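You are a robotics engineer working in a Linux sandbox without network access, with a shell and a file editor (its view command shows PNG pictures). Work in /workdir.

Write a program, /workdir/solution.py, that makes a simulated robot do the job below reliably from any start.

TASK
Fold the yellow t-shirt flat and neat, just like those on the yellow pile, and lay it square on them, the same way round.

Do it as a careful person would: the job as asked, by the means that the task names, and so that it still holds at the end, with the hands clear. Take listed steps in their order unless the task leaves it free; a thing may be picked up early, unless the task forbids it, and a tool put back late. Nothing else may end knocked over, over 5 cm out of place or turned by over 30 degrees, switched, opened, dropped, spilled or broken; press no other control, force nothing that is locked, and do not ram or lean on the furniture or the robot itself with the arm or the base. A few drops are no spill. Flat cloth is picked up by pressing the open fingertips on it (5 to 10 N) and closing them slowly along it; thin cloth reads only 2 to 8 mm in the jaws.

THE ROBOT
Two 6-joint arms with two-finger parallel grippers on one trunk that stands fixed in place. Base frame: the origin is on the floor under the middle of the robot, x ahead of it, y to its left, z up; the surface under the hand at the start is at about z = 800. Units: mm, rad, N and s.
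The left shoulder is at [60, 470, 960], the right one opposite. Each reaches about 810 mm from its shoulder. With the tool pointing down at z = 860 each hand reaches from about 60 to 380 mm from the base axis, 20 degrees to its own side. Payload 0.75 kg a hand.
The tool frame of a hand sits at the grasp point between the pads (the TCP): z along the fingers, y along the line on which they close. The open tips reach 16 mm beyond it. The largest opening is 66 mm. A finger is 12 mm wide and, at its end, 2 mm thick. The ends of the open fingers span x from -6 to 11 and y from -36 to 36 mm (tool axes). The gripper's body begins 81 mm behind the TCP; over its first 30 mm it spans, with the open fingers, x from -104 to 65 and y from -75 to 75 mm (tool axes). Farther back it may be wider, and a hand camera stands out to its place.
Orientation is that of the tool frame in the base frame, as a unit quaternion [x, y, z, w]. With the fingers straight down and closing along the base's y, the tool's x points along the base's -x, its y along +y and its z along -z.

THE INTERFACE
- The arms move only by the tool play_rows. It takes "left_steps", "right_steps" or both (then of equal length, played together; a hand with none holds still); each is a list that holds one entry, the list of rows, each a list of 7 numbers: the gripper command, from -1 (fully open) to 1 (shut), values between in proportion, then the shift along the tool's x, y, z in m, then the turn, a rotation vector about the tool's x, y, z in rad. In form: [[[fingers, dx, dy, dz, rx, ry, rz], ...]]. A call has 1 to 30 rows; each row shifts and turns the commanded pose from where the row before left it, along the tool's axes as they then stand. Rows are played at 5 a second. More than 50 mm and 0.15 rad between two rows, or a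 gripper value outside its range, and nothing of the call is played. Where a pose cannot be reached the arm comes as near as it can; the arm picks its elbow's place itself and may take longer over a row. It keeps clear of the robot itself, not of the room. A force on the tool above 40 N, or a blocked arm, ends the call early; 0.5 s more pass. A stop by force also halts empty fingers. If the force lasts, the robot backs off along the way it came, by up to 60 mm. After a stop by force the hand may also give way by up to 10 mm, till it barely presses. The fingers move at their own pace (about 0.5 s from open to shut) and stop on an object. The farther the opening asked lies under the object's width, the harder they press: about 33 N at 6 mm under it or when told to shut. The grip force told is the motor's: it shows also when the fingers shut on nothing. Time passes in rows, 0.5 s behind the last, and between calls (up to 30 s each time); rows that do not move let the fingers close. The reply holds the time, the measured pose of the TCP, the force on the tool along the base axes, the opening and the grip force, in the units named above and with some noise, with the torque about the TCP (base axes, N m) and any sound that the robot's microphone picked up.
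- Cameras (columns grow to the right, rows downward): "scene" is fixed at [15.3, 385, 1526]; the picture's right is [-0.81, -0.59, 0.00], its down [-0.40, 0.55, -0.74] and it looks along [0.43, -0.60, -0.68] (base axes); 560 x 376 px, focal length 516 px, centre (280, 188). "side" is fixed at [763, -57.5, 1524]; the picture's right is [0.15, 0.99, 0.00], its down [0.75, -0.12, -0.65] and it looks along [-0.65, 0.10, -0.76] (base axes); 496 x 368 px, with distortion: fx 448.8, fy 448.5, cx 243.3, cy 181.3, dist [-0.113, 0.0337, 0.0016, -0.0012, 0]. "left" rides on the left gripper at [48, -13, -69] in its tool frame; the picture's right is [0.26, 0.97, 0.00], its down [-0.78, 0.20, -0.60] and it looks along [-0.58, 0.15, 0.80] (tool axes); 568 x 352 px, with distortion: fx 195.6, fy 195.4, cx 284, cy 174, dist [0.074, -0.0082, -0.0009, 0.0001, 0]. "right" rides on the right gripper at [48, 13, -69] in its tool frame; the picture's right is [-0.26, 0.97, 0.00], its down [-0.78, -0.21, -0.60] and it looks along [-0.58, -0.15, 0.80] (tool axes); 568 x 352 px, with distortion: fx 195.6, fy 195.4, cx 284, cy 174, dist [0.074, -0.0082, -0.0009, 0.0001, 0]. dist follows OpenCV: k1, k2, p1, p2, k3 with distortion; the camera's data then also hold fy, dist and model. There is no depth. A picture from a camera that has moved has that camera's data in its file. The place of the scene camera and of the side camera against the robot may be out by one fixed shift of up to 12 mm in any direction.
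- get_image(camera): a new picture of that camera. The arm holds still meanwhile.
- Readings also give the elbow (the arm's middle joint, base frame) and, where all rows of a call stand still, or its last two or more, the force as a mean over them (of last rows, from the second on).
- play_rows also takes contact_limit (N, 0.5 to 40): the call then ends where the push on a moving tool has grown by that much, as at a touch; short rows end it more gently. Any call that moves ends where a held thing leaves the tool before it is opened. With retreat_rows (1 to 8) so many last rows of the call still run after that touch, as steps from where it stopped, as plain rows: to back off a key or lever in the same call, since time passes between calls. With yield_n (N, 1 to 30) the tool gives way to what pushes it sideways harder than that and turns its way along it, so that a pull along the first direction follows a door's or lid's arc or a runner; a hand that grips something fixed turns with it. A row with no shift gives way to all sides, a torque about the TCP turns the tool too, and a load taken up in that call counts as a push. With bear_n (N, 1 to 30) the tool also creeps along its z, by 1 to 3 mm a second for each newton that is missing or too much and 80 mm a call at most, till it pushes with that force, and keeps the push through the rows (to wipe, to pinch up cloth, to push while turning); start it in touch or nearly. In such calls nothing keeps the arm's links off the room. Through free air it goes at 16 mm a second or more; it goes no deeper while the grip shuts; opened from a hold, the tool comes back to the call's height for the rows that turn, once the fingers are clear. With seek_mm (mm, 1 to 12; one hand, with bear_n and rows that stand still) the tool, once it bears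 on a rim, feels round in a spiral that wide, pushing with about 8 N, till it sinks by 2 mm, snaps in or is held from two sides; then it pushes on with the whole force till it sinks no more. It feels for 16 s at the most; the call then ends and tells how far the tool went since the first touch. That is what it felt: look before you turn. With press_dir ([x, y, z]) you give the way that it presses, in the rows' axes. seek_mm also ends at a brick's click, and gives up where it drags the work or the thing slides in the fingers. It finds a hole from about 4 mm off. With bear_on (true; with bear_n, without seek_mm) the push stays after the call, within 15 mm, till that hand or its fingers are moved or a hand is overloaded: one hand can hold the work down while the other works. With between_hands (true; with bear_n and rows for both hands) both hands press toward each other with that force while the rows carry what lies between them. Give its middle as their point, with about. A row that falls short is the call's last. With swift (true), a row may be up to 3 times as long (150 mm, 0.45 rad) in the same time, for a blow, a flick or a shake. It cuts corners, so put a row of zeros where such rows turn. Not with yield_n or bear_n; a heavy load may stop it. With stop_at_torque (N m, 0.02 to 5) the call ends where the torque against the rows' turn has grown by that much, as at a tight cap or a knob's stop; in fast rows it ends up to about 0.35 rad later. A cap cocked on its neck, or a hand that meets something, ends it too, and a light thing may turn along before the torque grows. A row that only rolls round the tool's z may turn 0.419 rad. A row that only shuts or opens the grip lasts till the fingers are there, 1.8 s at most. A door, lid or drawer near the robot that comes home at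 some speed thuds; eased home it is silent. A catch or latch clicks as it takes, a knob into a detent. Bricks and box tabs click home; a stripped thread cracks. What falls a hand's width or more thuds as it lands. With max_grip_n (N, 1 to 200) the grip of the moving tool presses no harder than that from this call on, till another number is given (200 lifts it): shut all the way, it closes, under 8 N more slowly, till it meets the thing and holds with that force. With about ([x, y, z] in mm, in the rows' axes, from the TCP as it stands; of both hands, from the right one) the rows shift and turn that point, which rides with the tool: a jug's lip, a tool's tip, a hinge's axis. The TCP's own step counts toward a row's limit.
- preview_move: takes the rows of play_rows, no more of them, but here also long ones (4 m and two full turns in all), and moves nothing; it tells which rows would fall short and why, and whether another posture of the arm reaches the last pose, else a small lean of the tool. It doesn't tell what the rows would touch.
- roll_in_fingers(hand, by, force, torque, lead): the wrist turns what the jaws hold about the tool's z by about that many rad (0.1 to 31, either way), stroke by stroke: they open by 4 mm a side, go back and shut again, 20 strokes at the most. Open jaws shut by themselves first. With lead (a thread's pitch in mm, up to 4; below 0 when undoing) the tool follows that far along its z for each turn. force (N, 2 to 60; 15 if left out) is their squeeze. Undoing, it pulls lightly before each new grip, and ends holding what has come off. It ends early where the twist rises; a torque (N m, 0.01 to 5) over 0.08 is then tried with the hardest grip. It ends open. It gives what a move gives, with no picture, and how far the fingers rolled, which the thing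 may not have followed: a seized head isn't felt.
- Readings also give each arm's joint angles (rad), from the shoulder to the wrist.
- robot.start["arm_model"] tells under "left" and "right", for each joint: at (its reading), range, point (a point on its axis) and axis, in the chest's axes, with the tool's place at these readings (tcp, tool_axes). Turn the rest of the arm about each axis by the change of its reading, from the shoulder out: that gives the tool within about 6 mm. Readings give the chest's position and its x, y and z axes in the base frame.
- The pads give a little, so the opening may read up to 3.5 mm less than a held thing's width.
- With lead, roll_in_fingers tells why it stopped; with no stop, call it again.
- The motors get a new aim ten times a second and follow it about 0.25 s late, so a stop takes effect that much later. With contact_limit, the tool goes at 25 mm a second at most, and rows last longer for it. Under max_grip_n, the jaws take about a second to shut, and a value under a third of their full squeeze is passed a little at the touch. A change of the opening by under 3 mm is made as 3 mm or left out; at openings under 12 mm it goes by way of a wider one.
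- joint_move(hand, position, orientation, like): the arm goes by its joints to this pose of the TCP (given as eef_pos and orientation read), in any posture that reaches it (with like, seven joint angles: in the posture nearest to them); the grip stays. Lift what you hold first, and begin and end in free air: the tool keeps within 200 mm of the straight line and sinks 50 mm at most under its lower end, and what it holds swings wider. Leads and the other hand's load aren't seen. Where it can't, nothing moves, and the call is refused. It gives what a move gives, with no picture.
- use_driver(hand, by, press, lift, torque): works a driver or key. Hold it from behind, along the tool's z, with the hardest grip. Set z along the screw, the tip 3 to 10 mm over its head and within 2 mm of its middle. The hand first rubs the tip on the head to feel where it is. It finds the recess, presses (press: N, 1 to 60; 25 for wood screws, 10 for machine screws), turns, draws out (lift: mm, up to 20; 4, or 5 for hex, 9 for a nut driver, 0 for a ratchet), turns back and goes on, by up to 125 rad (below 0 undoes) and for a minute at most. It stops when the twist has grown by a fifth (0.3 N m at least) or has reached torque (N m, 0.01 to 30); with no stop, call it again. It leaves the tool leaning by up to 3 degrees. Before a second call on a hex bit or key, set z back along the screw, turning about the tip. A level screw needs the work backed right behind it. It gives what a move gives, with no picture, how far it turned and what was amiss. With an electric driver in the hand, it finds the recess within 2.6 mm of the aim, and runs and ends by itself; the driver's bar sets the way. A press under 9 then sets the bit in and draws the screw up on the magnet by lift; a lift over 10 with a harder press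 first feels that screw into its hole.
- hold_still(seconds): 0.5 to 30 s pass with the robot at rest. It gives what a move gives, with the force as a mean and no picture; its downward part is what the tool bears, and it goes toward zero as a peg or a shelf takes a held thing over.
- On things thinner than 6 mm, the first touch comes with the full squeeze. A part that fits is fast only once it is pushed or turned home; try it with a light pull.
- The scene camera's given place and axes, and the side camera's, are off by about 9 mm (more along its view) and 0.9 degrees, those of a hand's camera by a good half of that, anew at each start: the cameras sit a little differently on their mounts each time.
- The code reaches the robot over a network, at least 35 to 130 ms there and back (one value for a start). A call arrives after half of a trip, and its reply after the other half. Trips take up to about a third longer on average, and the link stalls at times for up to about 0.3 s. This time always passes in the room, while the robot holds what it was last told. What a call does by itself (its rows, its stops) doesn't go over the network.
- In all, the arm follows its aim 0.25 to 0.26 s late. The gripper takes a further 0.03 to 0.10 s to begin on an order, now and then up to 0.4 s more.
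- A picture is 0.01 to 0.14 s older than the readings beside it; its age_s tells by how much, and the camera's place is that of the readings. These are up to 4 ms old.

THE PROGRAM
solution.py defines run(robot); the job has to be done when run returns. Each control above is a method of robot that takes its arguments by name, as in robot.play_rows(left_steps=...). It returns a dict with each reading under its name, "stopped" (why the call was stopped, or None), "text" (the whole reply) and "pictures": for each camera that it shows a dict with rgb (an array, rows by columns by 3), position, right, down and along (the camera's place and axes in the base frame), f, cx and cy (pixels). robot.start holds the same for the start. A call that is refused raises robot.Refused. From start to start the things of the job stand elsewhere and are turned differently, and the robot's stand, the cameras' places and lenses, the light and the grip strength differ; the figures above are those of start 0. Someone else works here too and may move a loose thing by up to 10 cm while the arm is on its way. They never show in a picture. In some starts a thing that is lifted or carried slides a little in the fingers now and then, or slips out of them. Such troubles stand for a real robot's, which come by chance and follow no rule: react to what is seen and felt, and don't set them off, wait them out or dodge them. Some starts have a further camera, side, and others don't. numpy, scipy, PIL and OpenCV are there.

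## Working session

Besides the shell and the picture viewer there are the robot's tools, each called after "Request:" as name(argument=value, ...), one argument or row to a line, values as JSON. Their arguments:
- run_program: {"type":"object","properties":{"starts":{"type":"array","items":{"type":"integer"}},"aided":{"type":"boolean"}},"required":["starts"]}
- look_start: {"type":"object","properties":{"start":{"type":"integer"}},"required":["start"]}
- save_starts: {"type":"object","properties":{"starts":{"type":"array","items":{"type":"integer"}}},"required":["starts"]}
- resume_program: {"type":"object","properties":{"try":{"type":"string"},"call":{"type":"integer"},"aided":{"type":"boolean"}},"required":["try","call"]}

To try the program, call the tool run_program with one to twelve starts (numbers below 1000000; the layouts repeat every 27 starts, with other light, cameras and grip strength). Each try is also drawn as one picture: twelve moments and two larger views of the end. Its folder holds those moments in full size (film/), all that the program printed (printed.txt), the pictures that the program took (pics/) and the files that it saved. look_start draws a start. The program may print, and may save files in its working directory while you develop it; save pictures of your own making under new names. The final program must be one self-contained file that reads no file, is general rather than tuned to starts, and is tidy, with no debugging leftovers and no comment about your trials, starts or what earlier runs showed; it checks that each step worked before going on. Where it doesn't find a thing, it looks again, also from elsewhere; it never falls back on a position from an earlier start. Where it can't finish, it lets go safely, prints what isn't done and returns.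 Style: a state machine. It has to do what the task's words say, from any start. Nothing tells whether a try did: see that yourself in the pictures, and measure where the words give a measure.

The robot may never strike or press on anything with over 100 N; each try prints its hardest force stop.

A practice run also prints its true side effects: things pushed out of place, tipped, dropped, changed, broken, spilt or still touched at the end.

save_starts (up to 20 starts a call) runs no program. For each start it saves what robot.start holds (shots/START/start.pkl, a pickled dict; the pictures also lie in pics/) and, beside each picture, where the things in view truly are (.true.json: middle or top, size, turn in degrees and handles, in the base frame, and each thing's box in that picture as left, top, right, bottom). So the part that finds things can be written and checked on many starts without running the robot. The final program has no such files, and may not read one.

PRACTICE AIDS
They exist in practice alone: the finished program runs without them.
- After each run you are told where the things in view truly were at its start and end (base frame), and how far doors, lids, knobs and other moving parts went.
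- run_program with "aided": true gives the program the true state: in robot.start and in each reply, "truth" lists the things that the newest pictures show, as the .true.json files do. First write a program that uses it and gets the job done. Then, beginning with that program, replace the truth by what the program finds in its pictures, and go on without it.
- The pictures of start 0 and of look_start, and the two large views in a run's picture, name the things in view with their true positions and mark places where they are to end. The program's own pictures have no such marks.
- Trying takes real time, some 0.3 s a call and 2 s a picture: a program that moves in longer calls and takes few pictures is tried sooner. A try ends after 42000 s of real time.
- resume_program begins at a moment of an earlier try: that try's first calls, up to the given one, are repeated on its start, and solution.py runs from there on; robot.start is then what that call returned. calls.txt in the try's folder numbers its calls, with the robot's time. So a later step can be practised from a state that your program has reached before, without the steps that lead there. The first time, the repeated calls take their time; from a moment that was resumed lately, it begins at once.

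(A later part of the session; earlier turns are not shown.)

Request:
run_program(
  starts=[82,84,86,89,91,94,99,101],
  aided=true,
)

```text
start 82: the program ran to its end; ended at 338 s after 238 calls; force stops 0; side effects: none; picture: runs/027_start82/film.png
truly, at the start (base frame, mm): yellow t-shirt middle [471.0, 54.0, 832.0], its own corners (two of the hem, then the upper outer ends) [[442.0, 107.0, 801.0], [496.0, 65.0, 801.0], [479.0, -52.0, 804.0], [440.0, 21.0, 801.0]], the middle of its top edge [441.0, 34.0, 859.0], 18% lying open; unstapled canvas middle [420.0, 600.0, 810.0], turned 90.0 degrees; staple gun lever middle [625.0, 628.0, 937.0], turned to -0.0 degrees (shut 0.0, open 22.0)
truly, at the end (base frame, mm): yellow t-shirt middle [461.0, -458.0, 863.0], its own corners (two of the hem, then the upper outer ends) [[548.0, -370.0, 852.0], [597.0, -479.0, 863.0], [480.0, -409.0, 862.0], [455.0, -475.0, 855.0]], the middle of its top edge [575.0, -453.0, 859.0], 27% lying open; folded yellow t-shirt middle [466.0, -472.0, 840.0], turned -72.0 degrees; folded yellow t-shirt middle [469.0, -473.0, 819.0], turned -74.0 degrees; shirt board middle [467.0, -478.0, 804.0], turned -73.0 degrees
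truly, parts that move: staple gun lever turns from 0 (shut) to 22 (open) degrees: -0 at the start, -0 to -0 on the way, -0 at the end; hair dryer switch turns from -12 (shut) to 12 (open) degrees: -12 at the start, -12 to -12 on the way, -12 at the end; top plan chest drawer slides from 0 (shut) to 613 (open) mm: 0 at the start, 0 to 0 on the way, 0 at the end; sharpener button slides from 0 (shut) to 4 (open) mm: -0 at the start, -0 to -0 on the way, -0 at the end; second plan chest drawer slides from 0 (shut) to 613 (open) mm: 0 at the start, 0 to 0 on the way, 0 at the end; paint mixer switch turns from -12 (shut) to 12 (open) degrees: -12 at the start, -12 to -12 on the way, -12 at the end
13 calibrate | 35 pick_up | 38 trail | 50 take_tail | 61 spread | 63 assess | 69 cross | 81 spread | 86 assess | 93 pick_up | 96 trail | 107 take_tail | 114 trail | 126 take_tail | 137 spread | 140 assess | 158 lay_flat | 163 assess | 180 lay_flat | 184 assess | 197 fold_near | 201 check_strip | 217 fold_half | 221 check_pack | 280 fetch_pile | 308 stack | 317 inspect | The shirt lies folded on the pile.
338 put_back |

start 84: the program ran to its end; ended at 298 s after 218 calls; force stops 1, the hardest at 49 N; side effects: shirt board was pushed out of place; fern tee is still touched; picture: runs/027_start84/film.png
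truly, at the start (base frame, mm): yellow t-shirt middle [624.0, -256.0, 832.0], its own corners (two of the hem, then the upper outer ends) [[609.0, -197.0, 801.0], [651.0, -252.0, 801.0], [604.0, -361.0, 804.0], [586.0, -280.0, 801.0]], the middle of its top edge [590.0, -267.0, 859.0], 18% lying open
truly, at the end (base frame, mm): yellow t-shirt middle [467.0, 95.0, 813.0], its own corners (two of the hem, then the upper outer ends) [[372.0, 8.0, 829.0], [537.0, 45.0, 817.0], [408.0, 30.0, 806.0], [473.0, 50.0, 815.0]], the middle of its top edge [464.0, -43.0, 802.0], 31% lying open; folded yellow t-shirt middle [412.0, -215.0, 840.0], turned -88.0 degrees; folded yellow t-shirt middle [410.0, -223.0, 819.0], turned -91.0 degrees; shirt board middle [423.0, -222.0, 804.0], turned -90.0 degrees; unstapled canvas middle [520.0, 400.0, 810.0], turned 90.0 degrees
truly, parts that move: staple gun lever turns from 0 (shut) to 22 (open) degrees: -0 at the start, -0 to -0 on the way, -0 at the end; hair dryer switch turns from -12 (shut) to 12 (open) degrees: -12 at the start, -12 to -12 on the way, -12 at the end
13 calibrate | 33 pick_up | 37 trail | 48 take_tail | 59 spread | 61 assess | 67 cross | 79 spread | 81 assess | 87 pick_up | 90 trail | 102 take_tail | 108 trail | 120 take_tail | 132 spread | 134 assess | 151 lay_flat | 156 assess | 173 lay_flat | 178 assess | 194 lay_flat | 199 assess | 217 lay_flat | 222 assess | 234 fold_near | 238 check_strip | 254 fold_half | 258 check_pack | 293 fetch_pile | stack: stopped in row 9 (left hand): the force on the tool passed its limit at 49 N (the readings are from after the stop); the commanded pose is now the measured one
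298 stack | dev stop

start 86: the program ran to its end; ended at 250 s after 179 calls; force stops 0; side effects: shirt board was pushed out of place; picture: runs/027_start86/film.png
truly, at the start (base frame, mm): yellow t-shirt middle [454.0, -85.0, 832.0], its own corners (two of the hem, then the upper outer ends) [[442.0, -25.0, 801.0], [481.0, -82.0, 801.0], [429.0, -188.0, 804.0], [414.0, -107.0, 801.0]], the middle of its top edge [419.0, -94.0, 859.0], 18% lying open
truly, at the end (base frame, mm): yellow t-shirt middle [384.0, -156.0, 863.0], its own corners (two of the hem, then the upper outer ends) [[487.0, -71.0, 861.0], [521.0, -196.0, 860.0], [404.0, -115.0, 868.0], [366.0, -166.0, 857.0]], the middle of its top edge [496.0, -175.0, 867.0], 28% lying open; folded yellow t-shirt middle [392.0, -164.0, 840.0], turned -84.0 degrees; unstapled canvas middle [420.0, 500.0, 810.0], turned 90.0 degrees; folded yellow t-shirt middle [395.0, -167.0, 819.0], turned -86.0 degrees; shirt board middle [392.0, -170.0, 804.0], turned -85.0 degrees; staple gun lever middle [625.0, 527.0, 937.0], turned to -0.0 degrees (shut 0.0, open 22.0)
truly, parts that move: staple gun lever turns from 0 (shut) to 22 (open) degrees: -0 at the start, -0 to -0 on the way, -0 at the end; hair dryer switch turns from -12 (shut) to 12 (open) degrees: -12 at the start, -12 to -12 on the way, -12 at the end; sharpener button slides from 0 (shut) to 4 (open) mm: -0 at the start, -0 to -0 on the way, -0 at the end; shavings tray slides from 0 (shut) to 55 (open) mm: 0 at the start, 0 to 0 on the way, 0 at the end
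13 calibrate | 34 pick_up | 37 trail | 48 take_tail | 58 spread | 60 assess | 66 cross | 78 spread | 82 assess | 100 lay_flat | 102 assess | 121 lay_flat | 125 assess | 137 fold_near | 142 check_strip | 158 fold_half | 162 check_pack | 212 fetch_pile | 241 stack | 250 inspect | dev stop

start 89: the program ran to its end; ended at 274 s after 183 calls; force stops 1, the hardest at 40 N; side effects: shirt board was pushed out of place; fern tee is still touched; picture: runs/027_start89/film.png
truly, at the start (base frame, mm): yellow t-shirt middle [458.0, -162.0, 832.0], its own corners (two of the hem, then the upper outer ends) [[445.0, -102.0, 801.0], [485.0, -159.0, 801.0], [433.0, -265.0, 804.0], [418.0, -184.0, 801.0]], the middle of its top edge [423.0, -172.0, 859.0], 18% lying open
truly, at the end (base frame, mm): yellow t-shirt middle [427.0, 125.0, 812.0], its own corners (two of the hem, then the upper outer ends) [[374.0, 14.0, 807.0], [472.0, 0.0, 805.0], [374.0, 80.0, 805.0], [455.0, 102.0, 812.0]], the middle of its top edge [424.0, 5.0, 802.0], 27% lying open; folded yellow t-shirt middle [397.0, -168.0, 840.0], turned -87.0 degrees; folded yellow t-shirt middle [396.0, -175.0, 819.0], turned -89.0 degrees; shirt board middle [396.0, -175.0, 804.0], turned -88.0 degrees
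truly, parts that move: staple gun lever turns from 0 (shut) to 22 (open) degrees: -0 at the start, -0 to -0 on the way, -0 at the end; hair dryer switch turns from -12 (shut) to 12 (open) degrees: -12 at the start, -12 to -12 on the way, -12 at the end; shavings tray slides from 0 (shut) to 55 (open) mm: 0 at the start, 0 to 0 on the way, 0 at the end; sharpener button slides from 0 (shut) to 4 (open) mm: -0 at the start, -0 to -0 on the way, -0 at the end
14 calibrate | 36 pick_up | 39 trail | 51 take_tail | 61 spread | 63 assess | 70 cross | 80 spread | 82 assess | 98 pick_up | 102 trail | 114 take_tail | 120 trail | 132 take_tail | 145 spread | 147 assess | 167 lay_flat | 169 assess | 188 lay_flat | 193 assess | 206 fold_near | 211 check_strip | 227 fold_half | 232 check_pack | 269 fetch_pile | stack: stopped in row 5 (left hand): the force on the tool passed its limit at 40 N (the readings are from after the stop); the commanded pose is now the measured one
274 stack | dev stop

start 91: the program ran to its end; ended at 254 s after 184 calls; force stops 2, the hardest at 58 N; side effects: shirt board was pushed out of place; fern tee is still touched; picture: runs/027_start91/film.png
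truly, at the start (base frame, mm): yellow t-shirt middle [487.0, -157.0, 832.0], its own corners (two of the hem, then the upper outer ends) [[483.0, -97.0, 801.0], [514.0, -158.0, 801.0], [449.0, -257.0, 804.0], [445.0, -175.0, 801.0]], the middle of its top edge [452.0, -163.0, 859.0], 18% lying open; unstapled canvas middle [470.0, 450.0, 810.0], turned 90.0 degrees
truly, at the end (base frame, mm): yellow t-shirt middle [412.0, 106.0, 812.0], its own corners (two of the hem, then the upper outer ends) [[326.0, 13.0, 803.0], [459.0, 22.0, 809.0], [345.0, 59.0, 803.0], [433.0, 69.0, 820.0]], the middle of its top edge [395.0, -22.0, 802.0], 29% lying open; folded yellow t-shirt middle [392.0, -205.0, 840.0], turned -90.0 degrees; folded yellow t-shirt middle [390.0, -214.0, 819.0], turned -93.0 degrees; shirt board middle [391.0, -211.0, 804.0], turned -92.0 degrees; unstapled canvas middle [470.0, 450.0, 810.0], turned 90.0 degrees
truly, parts that move: staple gun lever turns from 0 (shut) to 22 (open) degrees: -0 at the start, -0 to -0 on the way, -0 at the end; hair dryer switch turns from -12 (shut) to 12 (open) degrees: -12 at the start, -12 to -12 on the way, -12 at the end; sharpener button slides from 0 (shut) to 4 (open) mm: -0 at the start, -0 to -0 on the way, -0 at the end
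13 calibrate | 34 pick_up | 37 trail | 49 take_tail | 58 spread | 63 assess | 70 cross | 82 spread | 86 assess | 104 lay_flat | 109 assess | 126 lay_flat | 131 assess | 143 fold_near | 148 check_strip | 164 fold_half | 168 check_pack | 212 fetch_pile | stack: stopped in row 5 (left hand): the force on the tool passed its limit at 50 N (the readings are from after the stop); the commanded pose is now the measured one
216 stack | 224 recover | 228 check_pack | 248 fetch_pile | stack: stopped in row 8 (left hand): the force on the tool passed its limit at 58 N (the readings are from after the stop); the commanded pose is now the measured one
254 stack | dev stop

start 94: the program ran to its end; ended at 238 s after 164 calls; force stops 0; side effects: none; picture: runs/027_start94/film.png
truly, at the start (base frame, mm): yellow t-shirt middle [481.0, -196.0, 832.0], its own corners (two of the hem, then the upper outer ends) [[481.0, -135.0, 801.0], [508.0, -199.0, 801.0], [435.0, -292.0, 804.0], [438.0, -210.0, 801.0]], the middle of its top edge [445.0, -198.0, 859.0], 18% lying open; unstapled canvas middle [420.0, 400.0, 810.0], turned 90.0 degrees
truly, at the end (base frame, mm): 
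truly, parts that move: staple gun lever turns from 0 (shut) to 22 (open) degrees: -0 at the start, -0 to -0 on the way, -0 at the end; hair dryer switch turns from -12 (shut) to 12 (open) degrees: -12 at the start, -12 to -12 on the way, -12 at the end
13 calibrate | 33 pick_up | 37 trail | 48 take_tail | 58 spread | 60 assess | 66 cross | 78 spread | 80 assess | 86 pick_up | 90 trail | 101 take_tail | 107 trail | 118 take_tail | 130 spread | 135 assess | 142 pick_up | 145 trail | 156 take_tail | 162 trail | 173 take_tail | 184 spread | 186 assess | 193 pick_up | 196 trail | 207 take_tail | 214 trail | 226 take_tail | 238 spread | dev stop

start 99: the program ran to its end; ended at 263 s after 184 calls; force stops 1, the hardest at 40 N; side effects: shirt board was pushed out of place; fern tee is still touched; picture: runs/027_start99/film.png
truly, at the start (base frame, mm): yellow t-shirt middle [557.0, -201.0, 832.0], its own corners (two of the hem, then the upper outer ends) [[515.0, -157.0, 801.0], [579.0, -185.0, 801.0], [590.0, -303.0, 804.0], [535.0, -241.0, 801.0]], the middle of its top edge [532.0, -228.0, 859.0], 18% lying open
truly, at the end (base frame, mm): yellow t-shirt middle [478.0, 117.0, 812.0], its own corners (two of the hem, then the upper outer ends) [[369.0, 29.0, 801.0], [512.0, 22.0, 813.0], [430.0, 52.0, 806.0], [507.0, 96.0, 818.0]], the middle of its top edge [474.0, -18.0, 802.0], 31% lying open; folded yellow t-shirt middle [389.0, -194.0, 840.0], turned -86.0 degrees; folded yellow t-shirt middle [390.0, -200.0, 819.0], turned -89.0 degrees; shirt board middle [389.0, -200.0, 804.0], turned -87.0 degrees; unstapled canvas middle [470.0, 450.0, 810.0], turned 90.0 degrees
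truly, parts that move: staple gun lever turns from 0 (shut) to 22 (open) degrees: -0 at the start, -0 to -0 on the way, -0 at the end; hair dryer switch turns from -12 (shut) to 12 (open) degrees: -12 at the start, -12 to -12 on the way, -12 at the end; sharpener button slides from 0 (shut) to 4 (open) mm: -0 at the start, -0 to -0 on the way, -0 at the end; shavings tray slides from 0 (shut) to 55 (open) mm: 0 at the start, 0 to 0 on the way, 0 at the end
13 calibrate | 35 pick_up | 38 trail | 50 take_tail | 60 spread | 62 assess | 68 cross | 80 spread | 85 assess | 92 pick_up | 95 trail | 107 take_tail | 113 trail | 125 take_tail | 137 spread | 141 assess | 159 lay_flat | 162 assess | 180 lay_flat | 185 assess | 197 fold_near | 202 check_strip | 218 fold_half | 223 check_pack | 258 fetch_pile | stack: stopped in row 7 (left hand): the force on the tool passed its limit at 40 N (the readings are from after the stop); the commanded pose is now the measured one
263 stack | dev stop

start 101: the program ran to its end; ended at 252 s after 185 calls; force stops 3, the hardest at 48 N; side effects: shirt board was pushed out of place; fern tee is still touched; picture: runs/027_start101/film.png
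truly, at the start (base frame, mm): yellow t-shirt middle [449.0, -95.0, 832.0], its own corners (two of the hem, then the upper outer ends) [[454.0, -34.0, 801.0], [475.0, -100.0, 801.0], [395.0, -187.0, 804.0], [405.0, -105.0, 801.0]], the middle of its top edge [413.0, -94.0, 859.0], 18% lying open
truly, at the end (base frame, mm): yellow t-shirt middle [422.0, 111.0, 811.0], its own corners (two of the hem, then the upper outer ends) [[307.0, 3.0, 802.0], [464.0, -7.0, 810.0], [379.0, 75.0, 808.0], [452.0, 97.0, 817.0]], the middle of its top edge [422.0, -8.0, 802.0], 30% lying open; folded yellow t-shirt middle [393.0, -177.0, 840.0], turned -88.0 degrees; folded yellow t-shirt middle [392.0, -184.0, 819.0], turned -90.0 degrees; shirt board middle [393.0, -183.0, 804.0], turned -89.0 degrees
truly, parts that move: staple gun lever turns from 0 (shut) to 22 (open) degrees: -0 at the start, -0 to -0 on the way, -0 at the end; hair dryer switch turns from -12 (shut) to 12 (open) degrees: -12 at the start, -12 to -12 on the way, -12 at the end; sharpener button slides from 0 (shut) to 4 (open) mm: -0 at the start, -0 to -0 on the way, -0 at the end; shavings tray slides from 0 (shut) to 55 (open) mm: 0 at the start, 0 to 0 on the way, 0 at the end; paint mixer switch turns from -12 (shut) to 12 (open) degrees: -12 at the start, -12 to -12 on the way, -12 at the end
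13 calibrate | 34 pick_up | 37 trail | 48 take_tail | 61 spread | 65 assess | 83 lay_flat | 85 assess | 104 lay_flat | 109 assess | 121 fold_near | 126 check_strip | 142 fold_half | 146 check_pack | 180 fetch_pile | stack: stopped in row 5 (left hand): the force on the tool passed its limit at 40 N (the readings are from after the stop); the commanded pose is now the measured one
186 stack | 194 recover | 198 check_pack | 210 fetch_pile | stack: stopped in row 4 (left hand): the force on the tool passed its limit at 40 N (the readings are from after the stop); the commanded pose is now the measured one
214 stack | 222 recover | 226 check_pack | 247 fetch_pile | stack: stopped in row 7 (left hand): the force on the tool passed its limit at 48 N (the readings are from after the stop); the commanded pose is now the measured one
252 stack | dev stop
```

```bash
cd /workdir && for s in 84 89 91 99 101; do echo "=== $s"; awk '/^== fetch_pile/{f=1} f' runs/027_start$s/log.txt | grep -v "^$" | awk '/^== stack/{g=1} g' | head -20 | cut -c1-260; done
```

```text
=== 84
== stack call 215 t 292.7
   truth [[370, 9, 818], [552, 58, 818], [425, 34, 806], [488, 57, 815]] neck [488.0, -37.0, 802.0] top 846.0 corners [[362, -8, 811], [589, -33, 811], [580, 208, 824], [370, 206, 807]]
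   board truth [423.0, -222.0, 804.0] 0.0 top [412.0, -215.0, 840.0] -88.0 seen (array([ 424. , -218.9]), 2)
  #216 rows=7 t=294.9 dt=2.2 wall=5559
      l [372, 2, 849, -92, 8, 0] err=[ 0.1 -2.2  7. ] F=[-0.1  0.9  0.1] open=59.6   
  #217 rows=3 t=296.0 dt=1.1 wall=5572
      l [370, 5, 796, -92, 8, 0] err=[ 1.8 -3.9  6.5] F=[ 0.2 -1.3  1.1] open=59.6   
  #218 rows=10 t=298.4 dt=2.4 wall=5637
      l [405, 7, 782, -92, 21, -1] err=[-30.4  -8.7  17.9] F=[-9.6  7.  11.9] open=12.6 ['stopped in row 9 (left hand): the force on the tool passed its limit at 49 N (the readings are from after the stop); the commanded pose is now the measured one']  stopped
TROUBLE in stack
== recover call 218 t 298.4
   truth [[372, 8, 829], [540, 47, 818], [409, 31, 806], [474, 50, 815]] neck [466.0, -43.0, 802.0] top 848.0 corners [[377, -27, 805], [568, -47, 811], [578, 195, 824], [368, 207, 807]]
   board truth [423.0, -222.0, 804.0] 0.0 top [412.0, -215.0, 840.0] -88.0 seen (array([ 424. , -218.9]), 2)
=== 89
== stack call 180 t 268.8
   truth [[392, 17, 807], [488, 7, 806], [387, 82, 807], [466, 108, 812]] neck [440.0, 8.0, 802.0] top 852.0 corners [[335, 238, 815], [331, 27, 807], [544, 18, 808], [541, 224, 812]]
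   board truth [396.0, -175.0, 804.0] 2.0 top [397.0, -168.0, 840.0] -87.0 seen (array([ 396. , -175.4]), 2)
  #181 rows=7 t=271.2 dt=2.4 wall=5242
      l [340, 49, 849, -90, 8, 0] err=[ 2.2 -1.   6.7] F=[ 0.3 -0.1  1.4] open=59.7   
  #182 rows=3 t=272.5 dt=1.3 wall=5259
      l [339, 52, 796, -90, 8, 0] err=[ 3.7 -3.9  9.7] F=[ 0.8 -0.3  2.6] open=59.7   
  #183 rows=10 t=274.0 dt=1.5 wall=5310
      l [373, 55, 784, -90, 32, 0] err=[-35.3  -7.9  20.6] F=[-0.7  2.5  3.5] open=30.9 ['stopped in row 5 (left hand): the force on the tool passed its limit at 40 N (the readings are from after the stop); the commanded pose is now the measured one']  stopped
TROUBLE in stack
== recover call 183 t 274.0
   truth [[374, 14, 807], [472, 0, 805], [374, 80, 805], [455, 102, 812]] neck [424.0, 5.0, 802.0] top 851.0 corners [[324, 14, 813], [529, 8, 808], [537, 213, 813], [332, 238, 814]]
   board truth [396.0, -175.0, 804.0] 2.0 top [397.0, -168.0, 840.0] -87.0 seen (array([ 396. , -175.4]), 2)
=== 91
== stack call 154 t 211.5
   truth [[379, 16, 817], [505, 47, 810], [390, 63, 806], [474, 92, 820]] neck [453.0, -10.0, 802.0] top 849.0 corners [[337, 16, 809], [555, -4, 813], [554, 227, 825], [345, 232, 813]]
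   board truth [391.0, -194.0, 804.0] -2.0 top [392.0, -188.0, 840.0] -91.0 seen (array([ 398., -192.]), -2)
  #155 rows=7 t=213.7 dt=2.2 wall=3783
      l [350, 31, 849, -92, 8, 0] err=[2.1 3.  6.3] F=[ 0.5 -1.   0.4] open=60.1   
  #156 rows=3 t=215.0 dt=1.3 wall=3801
      l [349, 34, 796, -92, 8, 0] err=[2.1 0.3 6.8] F=[0.4 0.6 4.4] open=60.1   
  #157 rows=10 t=216.5 dt=1.5 wall=3862
      l [384, 34, 787, -92, 32, -1] err=[-46.5  -1.   15.3] F=[-5.2  4.3  1.6] open=29.6 ['stopped in row 5 (left hand): the force on the tool passed its limit at 50 N (the readings are from after the stop); the commanded pose is now the measured one']  stoppe
TROUBLE in stack
== recover call 157 t 216.5
   truth [[349, 13, 804], [480, 32, 809], [364, 61, 804], [451, 79, 819]] neck [421.0, -16.0, 802.0] top 845.0 corners [[317, 17, 808], [524, -22, 813], [544, 207, 826], [337, 232, 814]]
   board truth [391.0, -194.0, 804.0] -2.0 top [392.0, -188.0, 840.0] -91.0 seen (array([ 398., -192.]), -2)
  #158 rows=14 t=219.9 dt=3.4 wall=3923
      l [330, 420, 1130, 0, 0, 0] err=[ 4.7 -1.2 -3.6] F=[ 0.7 -0.2 -1.1] open=65.8
      r [330, -420, 1130, 0, 0, 0] err=[-1.1  0.2  1.5] F=[3.4 0.  1.4] open=65.8   
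  #159 rows=6 t=221.7 dt=1.8 wall=3928
      r [288, -192, 1150, 0, 0, 0] err=[-3.6 -2.5  4.2] F=[-1.1 -3.4 -3.5] open=65.8   
  #161 rows=6 t=224.4 dt=2.7 wall=3939
      l [314, 135, 1165, 0, 2, -2] err=[4.  0.4 3.8] F=[-2.4  4.  -4.2] open=65.8
=== 99
== stack call 181 t 257.8
   truth [[362, 29, 811], [512, 22, 813], [431, 53, 808], [508, 97, 818]] neck [474.0, -18.0, 802.0] top 848.0 corners [[369, 14, 805], [583, -20, 815], [595, 193, 819], [391, 232, 813]]
   board truth [389.0, -200.0, 804.0] 3.0 top [389.0, -194.0, 840.0] -86.0 seen (array([ 394. , -200.9]), 3)
  #182 rows=7 t=260.1 dt=2.3 wall=5098
      l [369, 35, 849, -96, 8, -1] err=[ 0.3 -2.4 11.7] F=[ 0.5 -1.3  1.7] open=60.0   
  #183 rows=3 t=261.3 dt=1.2 wall=5107
      l [368, 38, 796, -96, 8, -1] err=[ 0.7 -3.   9.5] F=[0.3 0.  6.3] open=60.0   
  #184 rows=10 t=263.1 dt=1.8 wall=5158
      l [404, 34, 792, -96, 32, -4] err=[-25.4  -1.1  11.7] F=[ 0.6 -0.1  2.3] open=12.9 ['stopped in row 7 (left hand): the force on the tool passed its limit at 40 N (the readings are from after the stop); the commanded pose is now the measured one']  stoppe
TROUBLE in stack
== recover call 184 t 263.1
   truth [[369, 29, 801], [511, 22, 813], [430, 52, 806], [507, 96, 818]] neck [474.0, -18.0, 802.0] top 848.0 corners [[366, 14, 802], [583, -20, 815], [595, 193, 819], [391, 232, 813]]
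   board truth [389.0, -200.0, 804.0] 3.0 top [389.0, -194.0, 840.0] -86.0 seen (array([ 394. , -200.9]), 3)
=== 101
== stack call 132 t 180.5
   truth [[348, 11, 806], [487, 7, 811], [397, 85, 807], [471, 113, 817]] neck [445.0, 3.0, 802.0] top 848.0 corners [[336, 233, 810], [329, 6, 812], [548, 7, 806], [546, 217, 809]]
   board truth [394.0, -175.0, 804.0] 1.0 top [395.0, -169.0, 840.0] -87.0 seen (array([ 396. , -168.9]), 2)
  #133 rows=7 t=183.3 dt=2.8 wall=3225
      l [328, 49, 849, -90, 8, 0] err=[-2.1  2.7  0.3] F=[-0.6  2.3  0.3] open=59.0   
  #134 rows=3 t=184.5 dt=1.2 wall=3250
      l [327, 52, 796, -90, 8, 0] err=[ 0.2 -2.1 10.9] F=[-3.   4.9 17.5] open=59.2   
  #135 rows=10 t=186.0 dt=1.5 wall=3312
      l [363, 52, 792, -90, 32, 0] err=[-35.2  -4.6  15.1] F=[-0.5 -0.8  6.5] open=30.0 ['stopped in row 5 (left hand): the force on the tool passed its limit at 40 N (the readings are from after the stop); the commanded pose is now the measured one']  stopped
TROUBLE in stack
== recover call 135 t 186.0
   truth [[332, 8, 803], [478, 2, 810], [389, 83, 806], [465, 108, 817]] neck [436.0, 0.0, 802.0] top 847.0 corners [[313, 5, 810], [540, 1, 806], [542, 211, 810], [332, 232, 809]]
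   board truth [394.0, -175.0, 804.0] 1.0 top [395.0, -169.0, 840.0] -87.0 seen (array([ 396. , -168.9]), 2)
  #136 rows=14 t=189.4 dt=3.4 wall=3377
      l [330, 420, 1130, 0, 0, 0] err=[ 2.   0.1 -3.6] F=[-0.4  0.8 -2.1] open=66.0
      r [330, -420, 1130, 0, 0, 0] err=[1.8 3.4 1.5] F=[ 2.4 -0.2  2.5] open=65.5   
  #137 rows=6 t=191.2 dt=1.8 wall=3384
      r [286, -169, 1150, 0, 0, 0] err=[0.1 3.2 1. ] F=[-2.3 -3.4 -3.7] open=65.5   
  #139 rows=6 t=193.9 dt=2.7 wall=3395
      l [258, 135, 1165, 0, 2, -3] err=[-1.   1.6  1.3] F=[-2.2  4.4 -4.4] open=66.0
```

View /workdir/runs/027_start82/film.png

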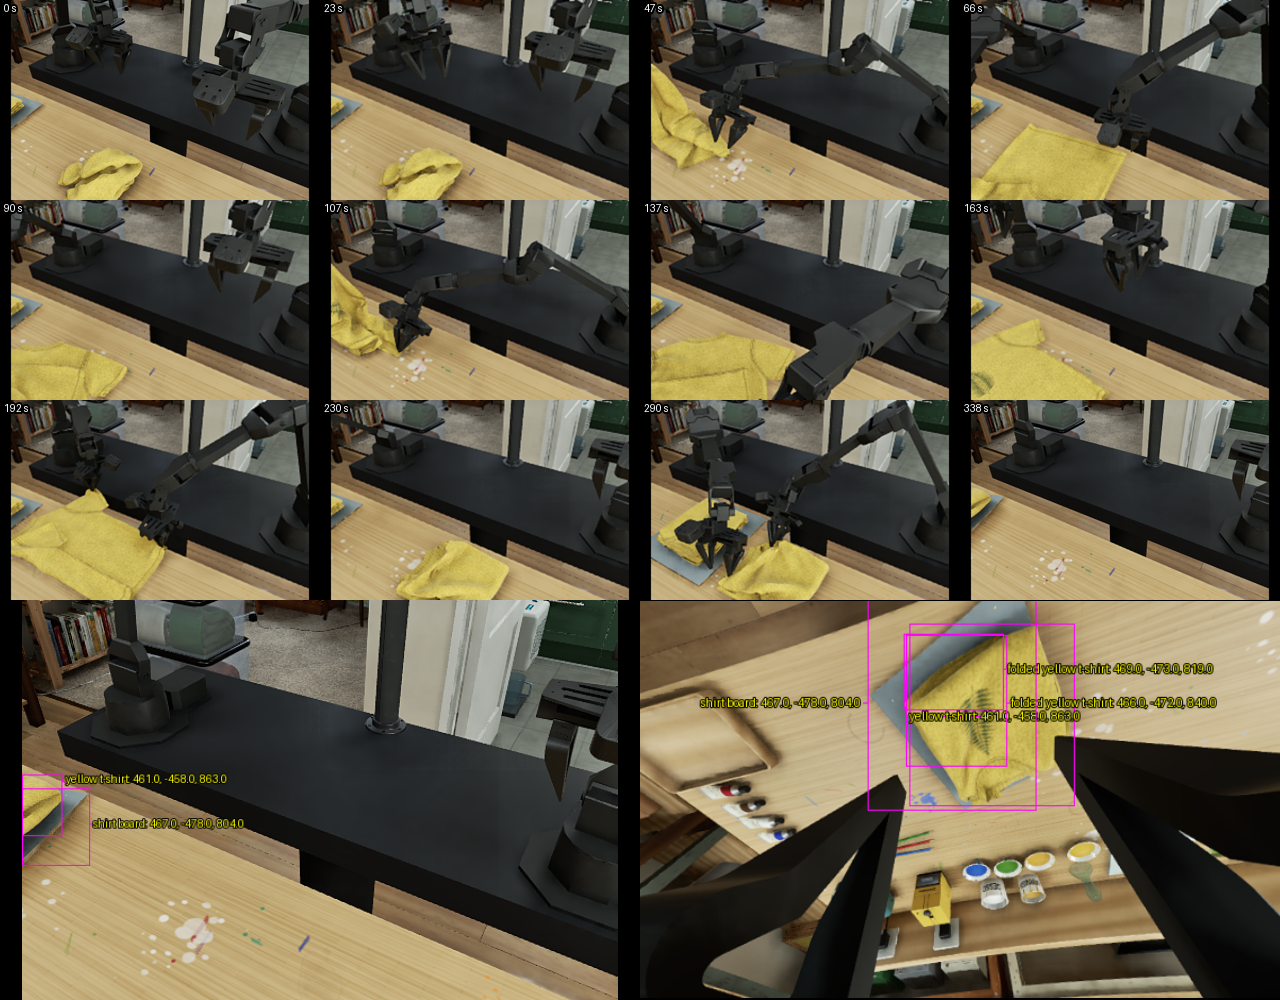

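```bash
cd /workdir && cat tools/seq.py; cat tools/pk.py; export OMP_NUM_THREADS=1; python3 tools/seq.py 027 82,84,86,89 assess
```

```text
"""seq.py RUN starts|all states [res] [box]: ortho photos of each group of views made in these states"""
exec(open('/workdir/tools/st.py').read().split("if __name__")[0])
def groups(d,states):
    out=[]; last=None
    for f in sorted(glob.glob(d+'/v*.pkl')):
        st=os.path.basename(f)[5:].rsplit('_',1)[0]; t=pickle.load(open(f,'rb'))['rep']['time_s']
        if last is None or st!=last[0] or t-last[1]>5: out.append((st,[]))
        out[-1][1].append(f); last=st,t
    return [g for g in out if g[0] in states]
if __name__=='__main__':
    res=float(sys.argv[4]) if len(sys.argv)>4 else 2.; box=eval(sys.argv[5]) if len(sys.argv)>5 else (240,760,-380,320); G=Grid(*box,res); ims=[]; lab=[]
    for d in runs(sys.argv[1]):
        if sys.argv[2]!='all' and d.split('start')[1].split('_')[0] not in sys.argv[2].split(','): continue
        C=calib(d)
        for st,F in groups(d,sys.argv[3].split(',')):
            V=[C.correct(load(f)) for f in F]; im=photo(V,G); ticks(im,G)
            for p in Sight(V,G).patches()[:1]: draw(im,G,p.outline)
            marks(im,G,F[-1]); ims.append(im); lab.append(d.split('/')[-1].replace('start','')+' '+st)
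    sheet(ims,int(1800/G.shape[1]),'/workdir/view/a.png',lab)
"""pk.py RUN starts: pack and final stack close up"""
exec(open('/workdir/tools/st.py').read().split("if __name__")[0])
ims=[];lab=[]
for st,box,h in (('check_pack',(290,590,-60,270),815),('inspect',(250,560,-360,-30),865)):
  for d in runs(sys.argv[1]):
    if sys.argv[2]!='all' and d.split('start')[1].split('_')[0] not in sys.argv[2].split(','): continue
    F=last_views(d,st)
    if not F: continue
    C=calib(d); V=[C.correct(load(f)) for f in F]; G=Grid(*box,0.8)
    im=photo(V,G,h); ticks(im,G); marks(im,G,F[-1]); ims.append(im); lab.append(d.split('/')[-1].replace('start',''))
sheet(ims,4,'/workdir/view/a.png',lab)
```

View /workdir/view/a.png

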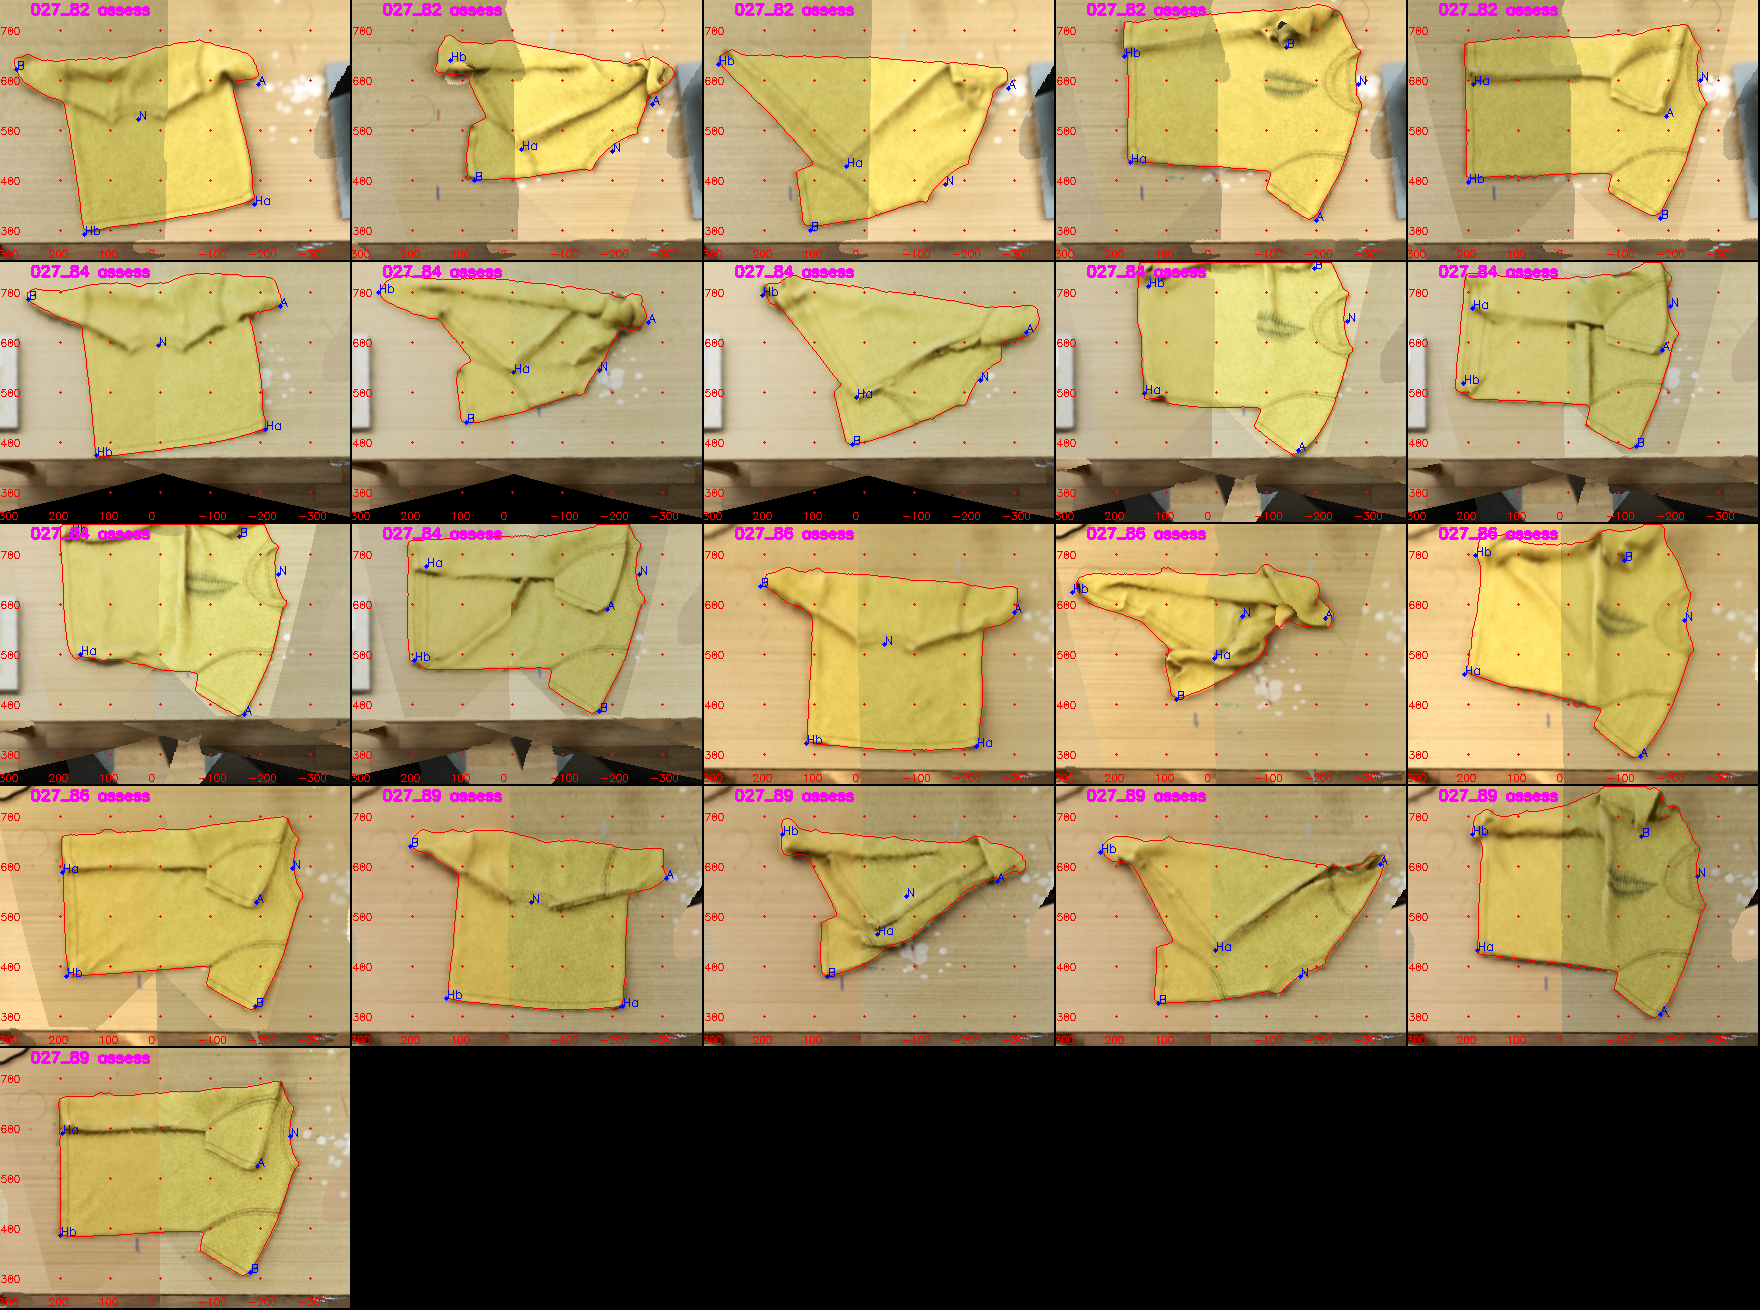

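```bash
cd /workdir && export OMP_NUM_THREADS=1; python3 tools/seq.py 027 91,94,99,101 assess; for s in 82 84 86 89 91 94 99 101; do echo "== $s"; grep -E "^   (side|smooth|square|collar|inspect)" runs/027_start$s/log.txt | cut -c1-200; done
```

```text
== 82
   side [  3.3 -50.1  15.3]
   side [ 2.8 -5.  61.9]
   side [ 2.5  0.7 13.4]
   smooth [  2.5   2.9   7.3  92.5   1.2 270.9 281.7   8.    0.7 482.6]
   square [438. -85.] [  0.  482.  220.   89.7]
   collar -7.628885842182399 expected -23.6288858421824 side 537.0 ahead 4.473338072389197
   square [426. 120.] [  0.  248.  232.   86.9]
   inspect 21 [-38.4   5.7] 0.077 Box(centre=array([ 394.3, -166.9]), along=array([ 1., -0.]), length=np.float64(237.3352271533579), width=np.float64(216.2097944624669)) Box(centre=array([ 400.8, -157
== 84
   side [  5.1 -46.7  25.6]
   side [ 3.4 -5.3 48.1]
   side [ 3.6 -3.1 13.2]
   smooth [  3.6   2.2  21.8  71.5   1.2 235.5 262.2  25.9  29.4 441.2]
   side [ 4.5 -6.3 43.3]
   side [ 2.4 -0.5 10.5]
   smooth [  2.4   4.    7.7  92.5   1.  251.3 274.2  13.2  17.5 478.8]
   square [498.5 -94.9] [  2.  472.3 233.4  89.1]
   collar -39.57747342190214 expected -47.57747342190214 side 493.4066056998847 ahead -10.0
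   square [473.7  88.4] [ -1.6 267.1 236.2  90.4]
== 86
   side [  7.5 -28.1  12.9]
   side [  3.8 -13.6  69.4]
   side [2.6 2.3 8.6]
   smooth [  2.6   4.4   7.2  98.5   1.4 276.1 286.7   8.9   9.1 481.7]
   square [437. -82.] [  0. 480. 214.  95.]
   collar -4.754459429001372 expected -22.754459429001372 side 527.0 ahead -10.0
   square [421.2 124.6] [ -2.4 252.2 225.2  90.7]
   inspect 29 [-40.4  -0.8] 0.071 Box(centre=array([ 390.1, -168.5]), along=array([1. , 0.1]), length=np.float64(232.83870225299222), width=np.float64(213.33597414755457)) Box(centre=array([ 391.9, -1
== 89
   side [  5.2 -62.1  13.3]
   side [ 3.8 -6.7 85.2]
   side [2.6 0.9 6.8]
   smooth [  2.6   3.2   6.2 101.5   1.1 274.1 285.7  11.1   8.4 478.2]
   square [433.6 -77.4] [  1.4 474.9 218.5  92.2]
   collar -15.38455494374898 expected -23.38455494374898 side 543.5882628271993 ahead 5.307817355439738
   square [438. 123.] [  0.  246.  220.   90.4]
== 91
   side [  7.4 -58.5  18.3]
   side [  4.  -13.6 101. ]
   side [2.9 0.8 9. ]
   smooth [  2.9   4.5   6.9  95.5   1.4 263.3 281.8   7.3   9.8 482.5]
   square [452.6 -82.5] [  1.4 473.2 224.7  91.3]
   collar -18.172197260768712 expected -32.17219726076871 side 558.5534380668133 ahead -1.6719052041862597
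   square [457.2 112.9] [ -2.1 257.9 237.6  89.1]
   square [431.4 100.2] [ -7.9 257.2 240.7  87.6]
== 94
== 99
   side [  2.1 -56.7  21.7]
   side [ 3.6 -8.9 40.4]
   side [ 3.1 -2.8  2.2]
   smooth [  3.1   3.2   4.6 110.5   1.3 253.4 283.6  10.7  14.9 485. ]
   square [462. -85.] [  0.  482.  228.   90.9]
   collar -34.611612540176566 expected -30.611612540176566 side 593.0 ahead 10.0
   square [482.5 103.6] [ -6.3 263.5 240.5  87.2]
== 101
   side [  2.  -39.9   5. ]
   side [ 4.1 -4.3 89.2]
   side [ 2.7 -0.9  8.8]
   smooth [  2.7   3.6  10.4 104.5   1.8 262.  284.4  14.6   3.3 480. ]
   square [437.3 -83.3] [  0.5 484.4 221.5  93. ]
   collar -3.3151459279066557 expected -19.315145927906656 side 550.9069093220733 ahead 4.1742903574888715
   square [433. 125.] [  0.  246.  238.   89.6]
   square [425. 121.] [  0.  246.  234.   91.3]
   square [420.7 118.8] [ -4.  245.3 239.   89.6]
```

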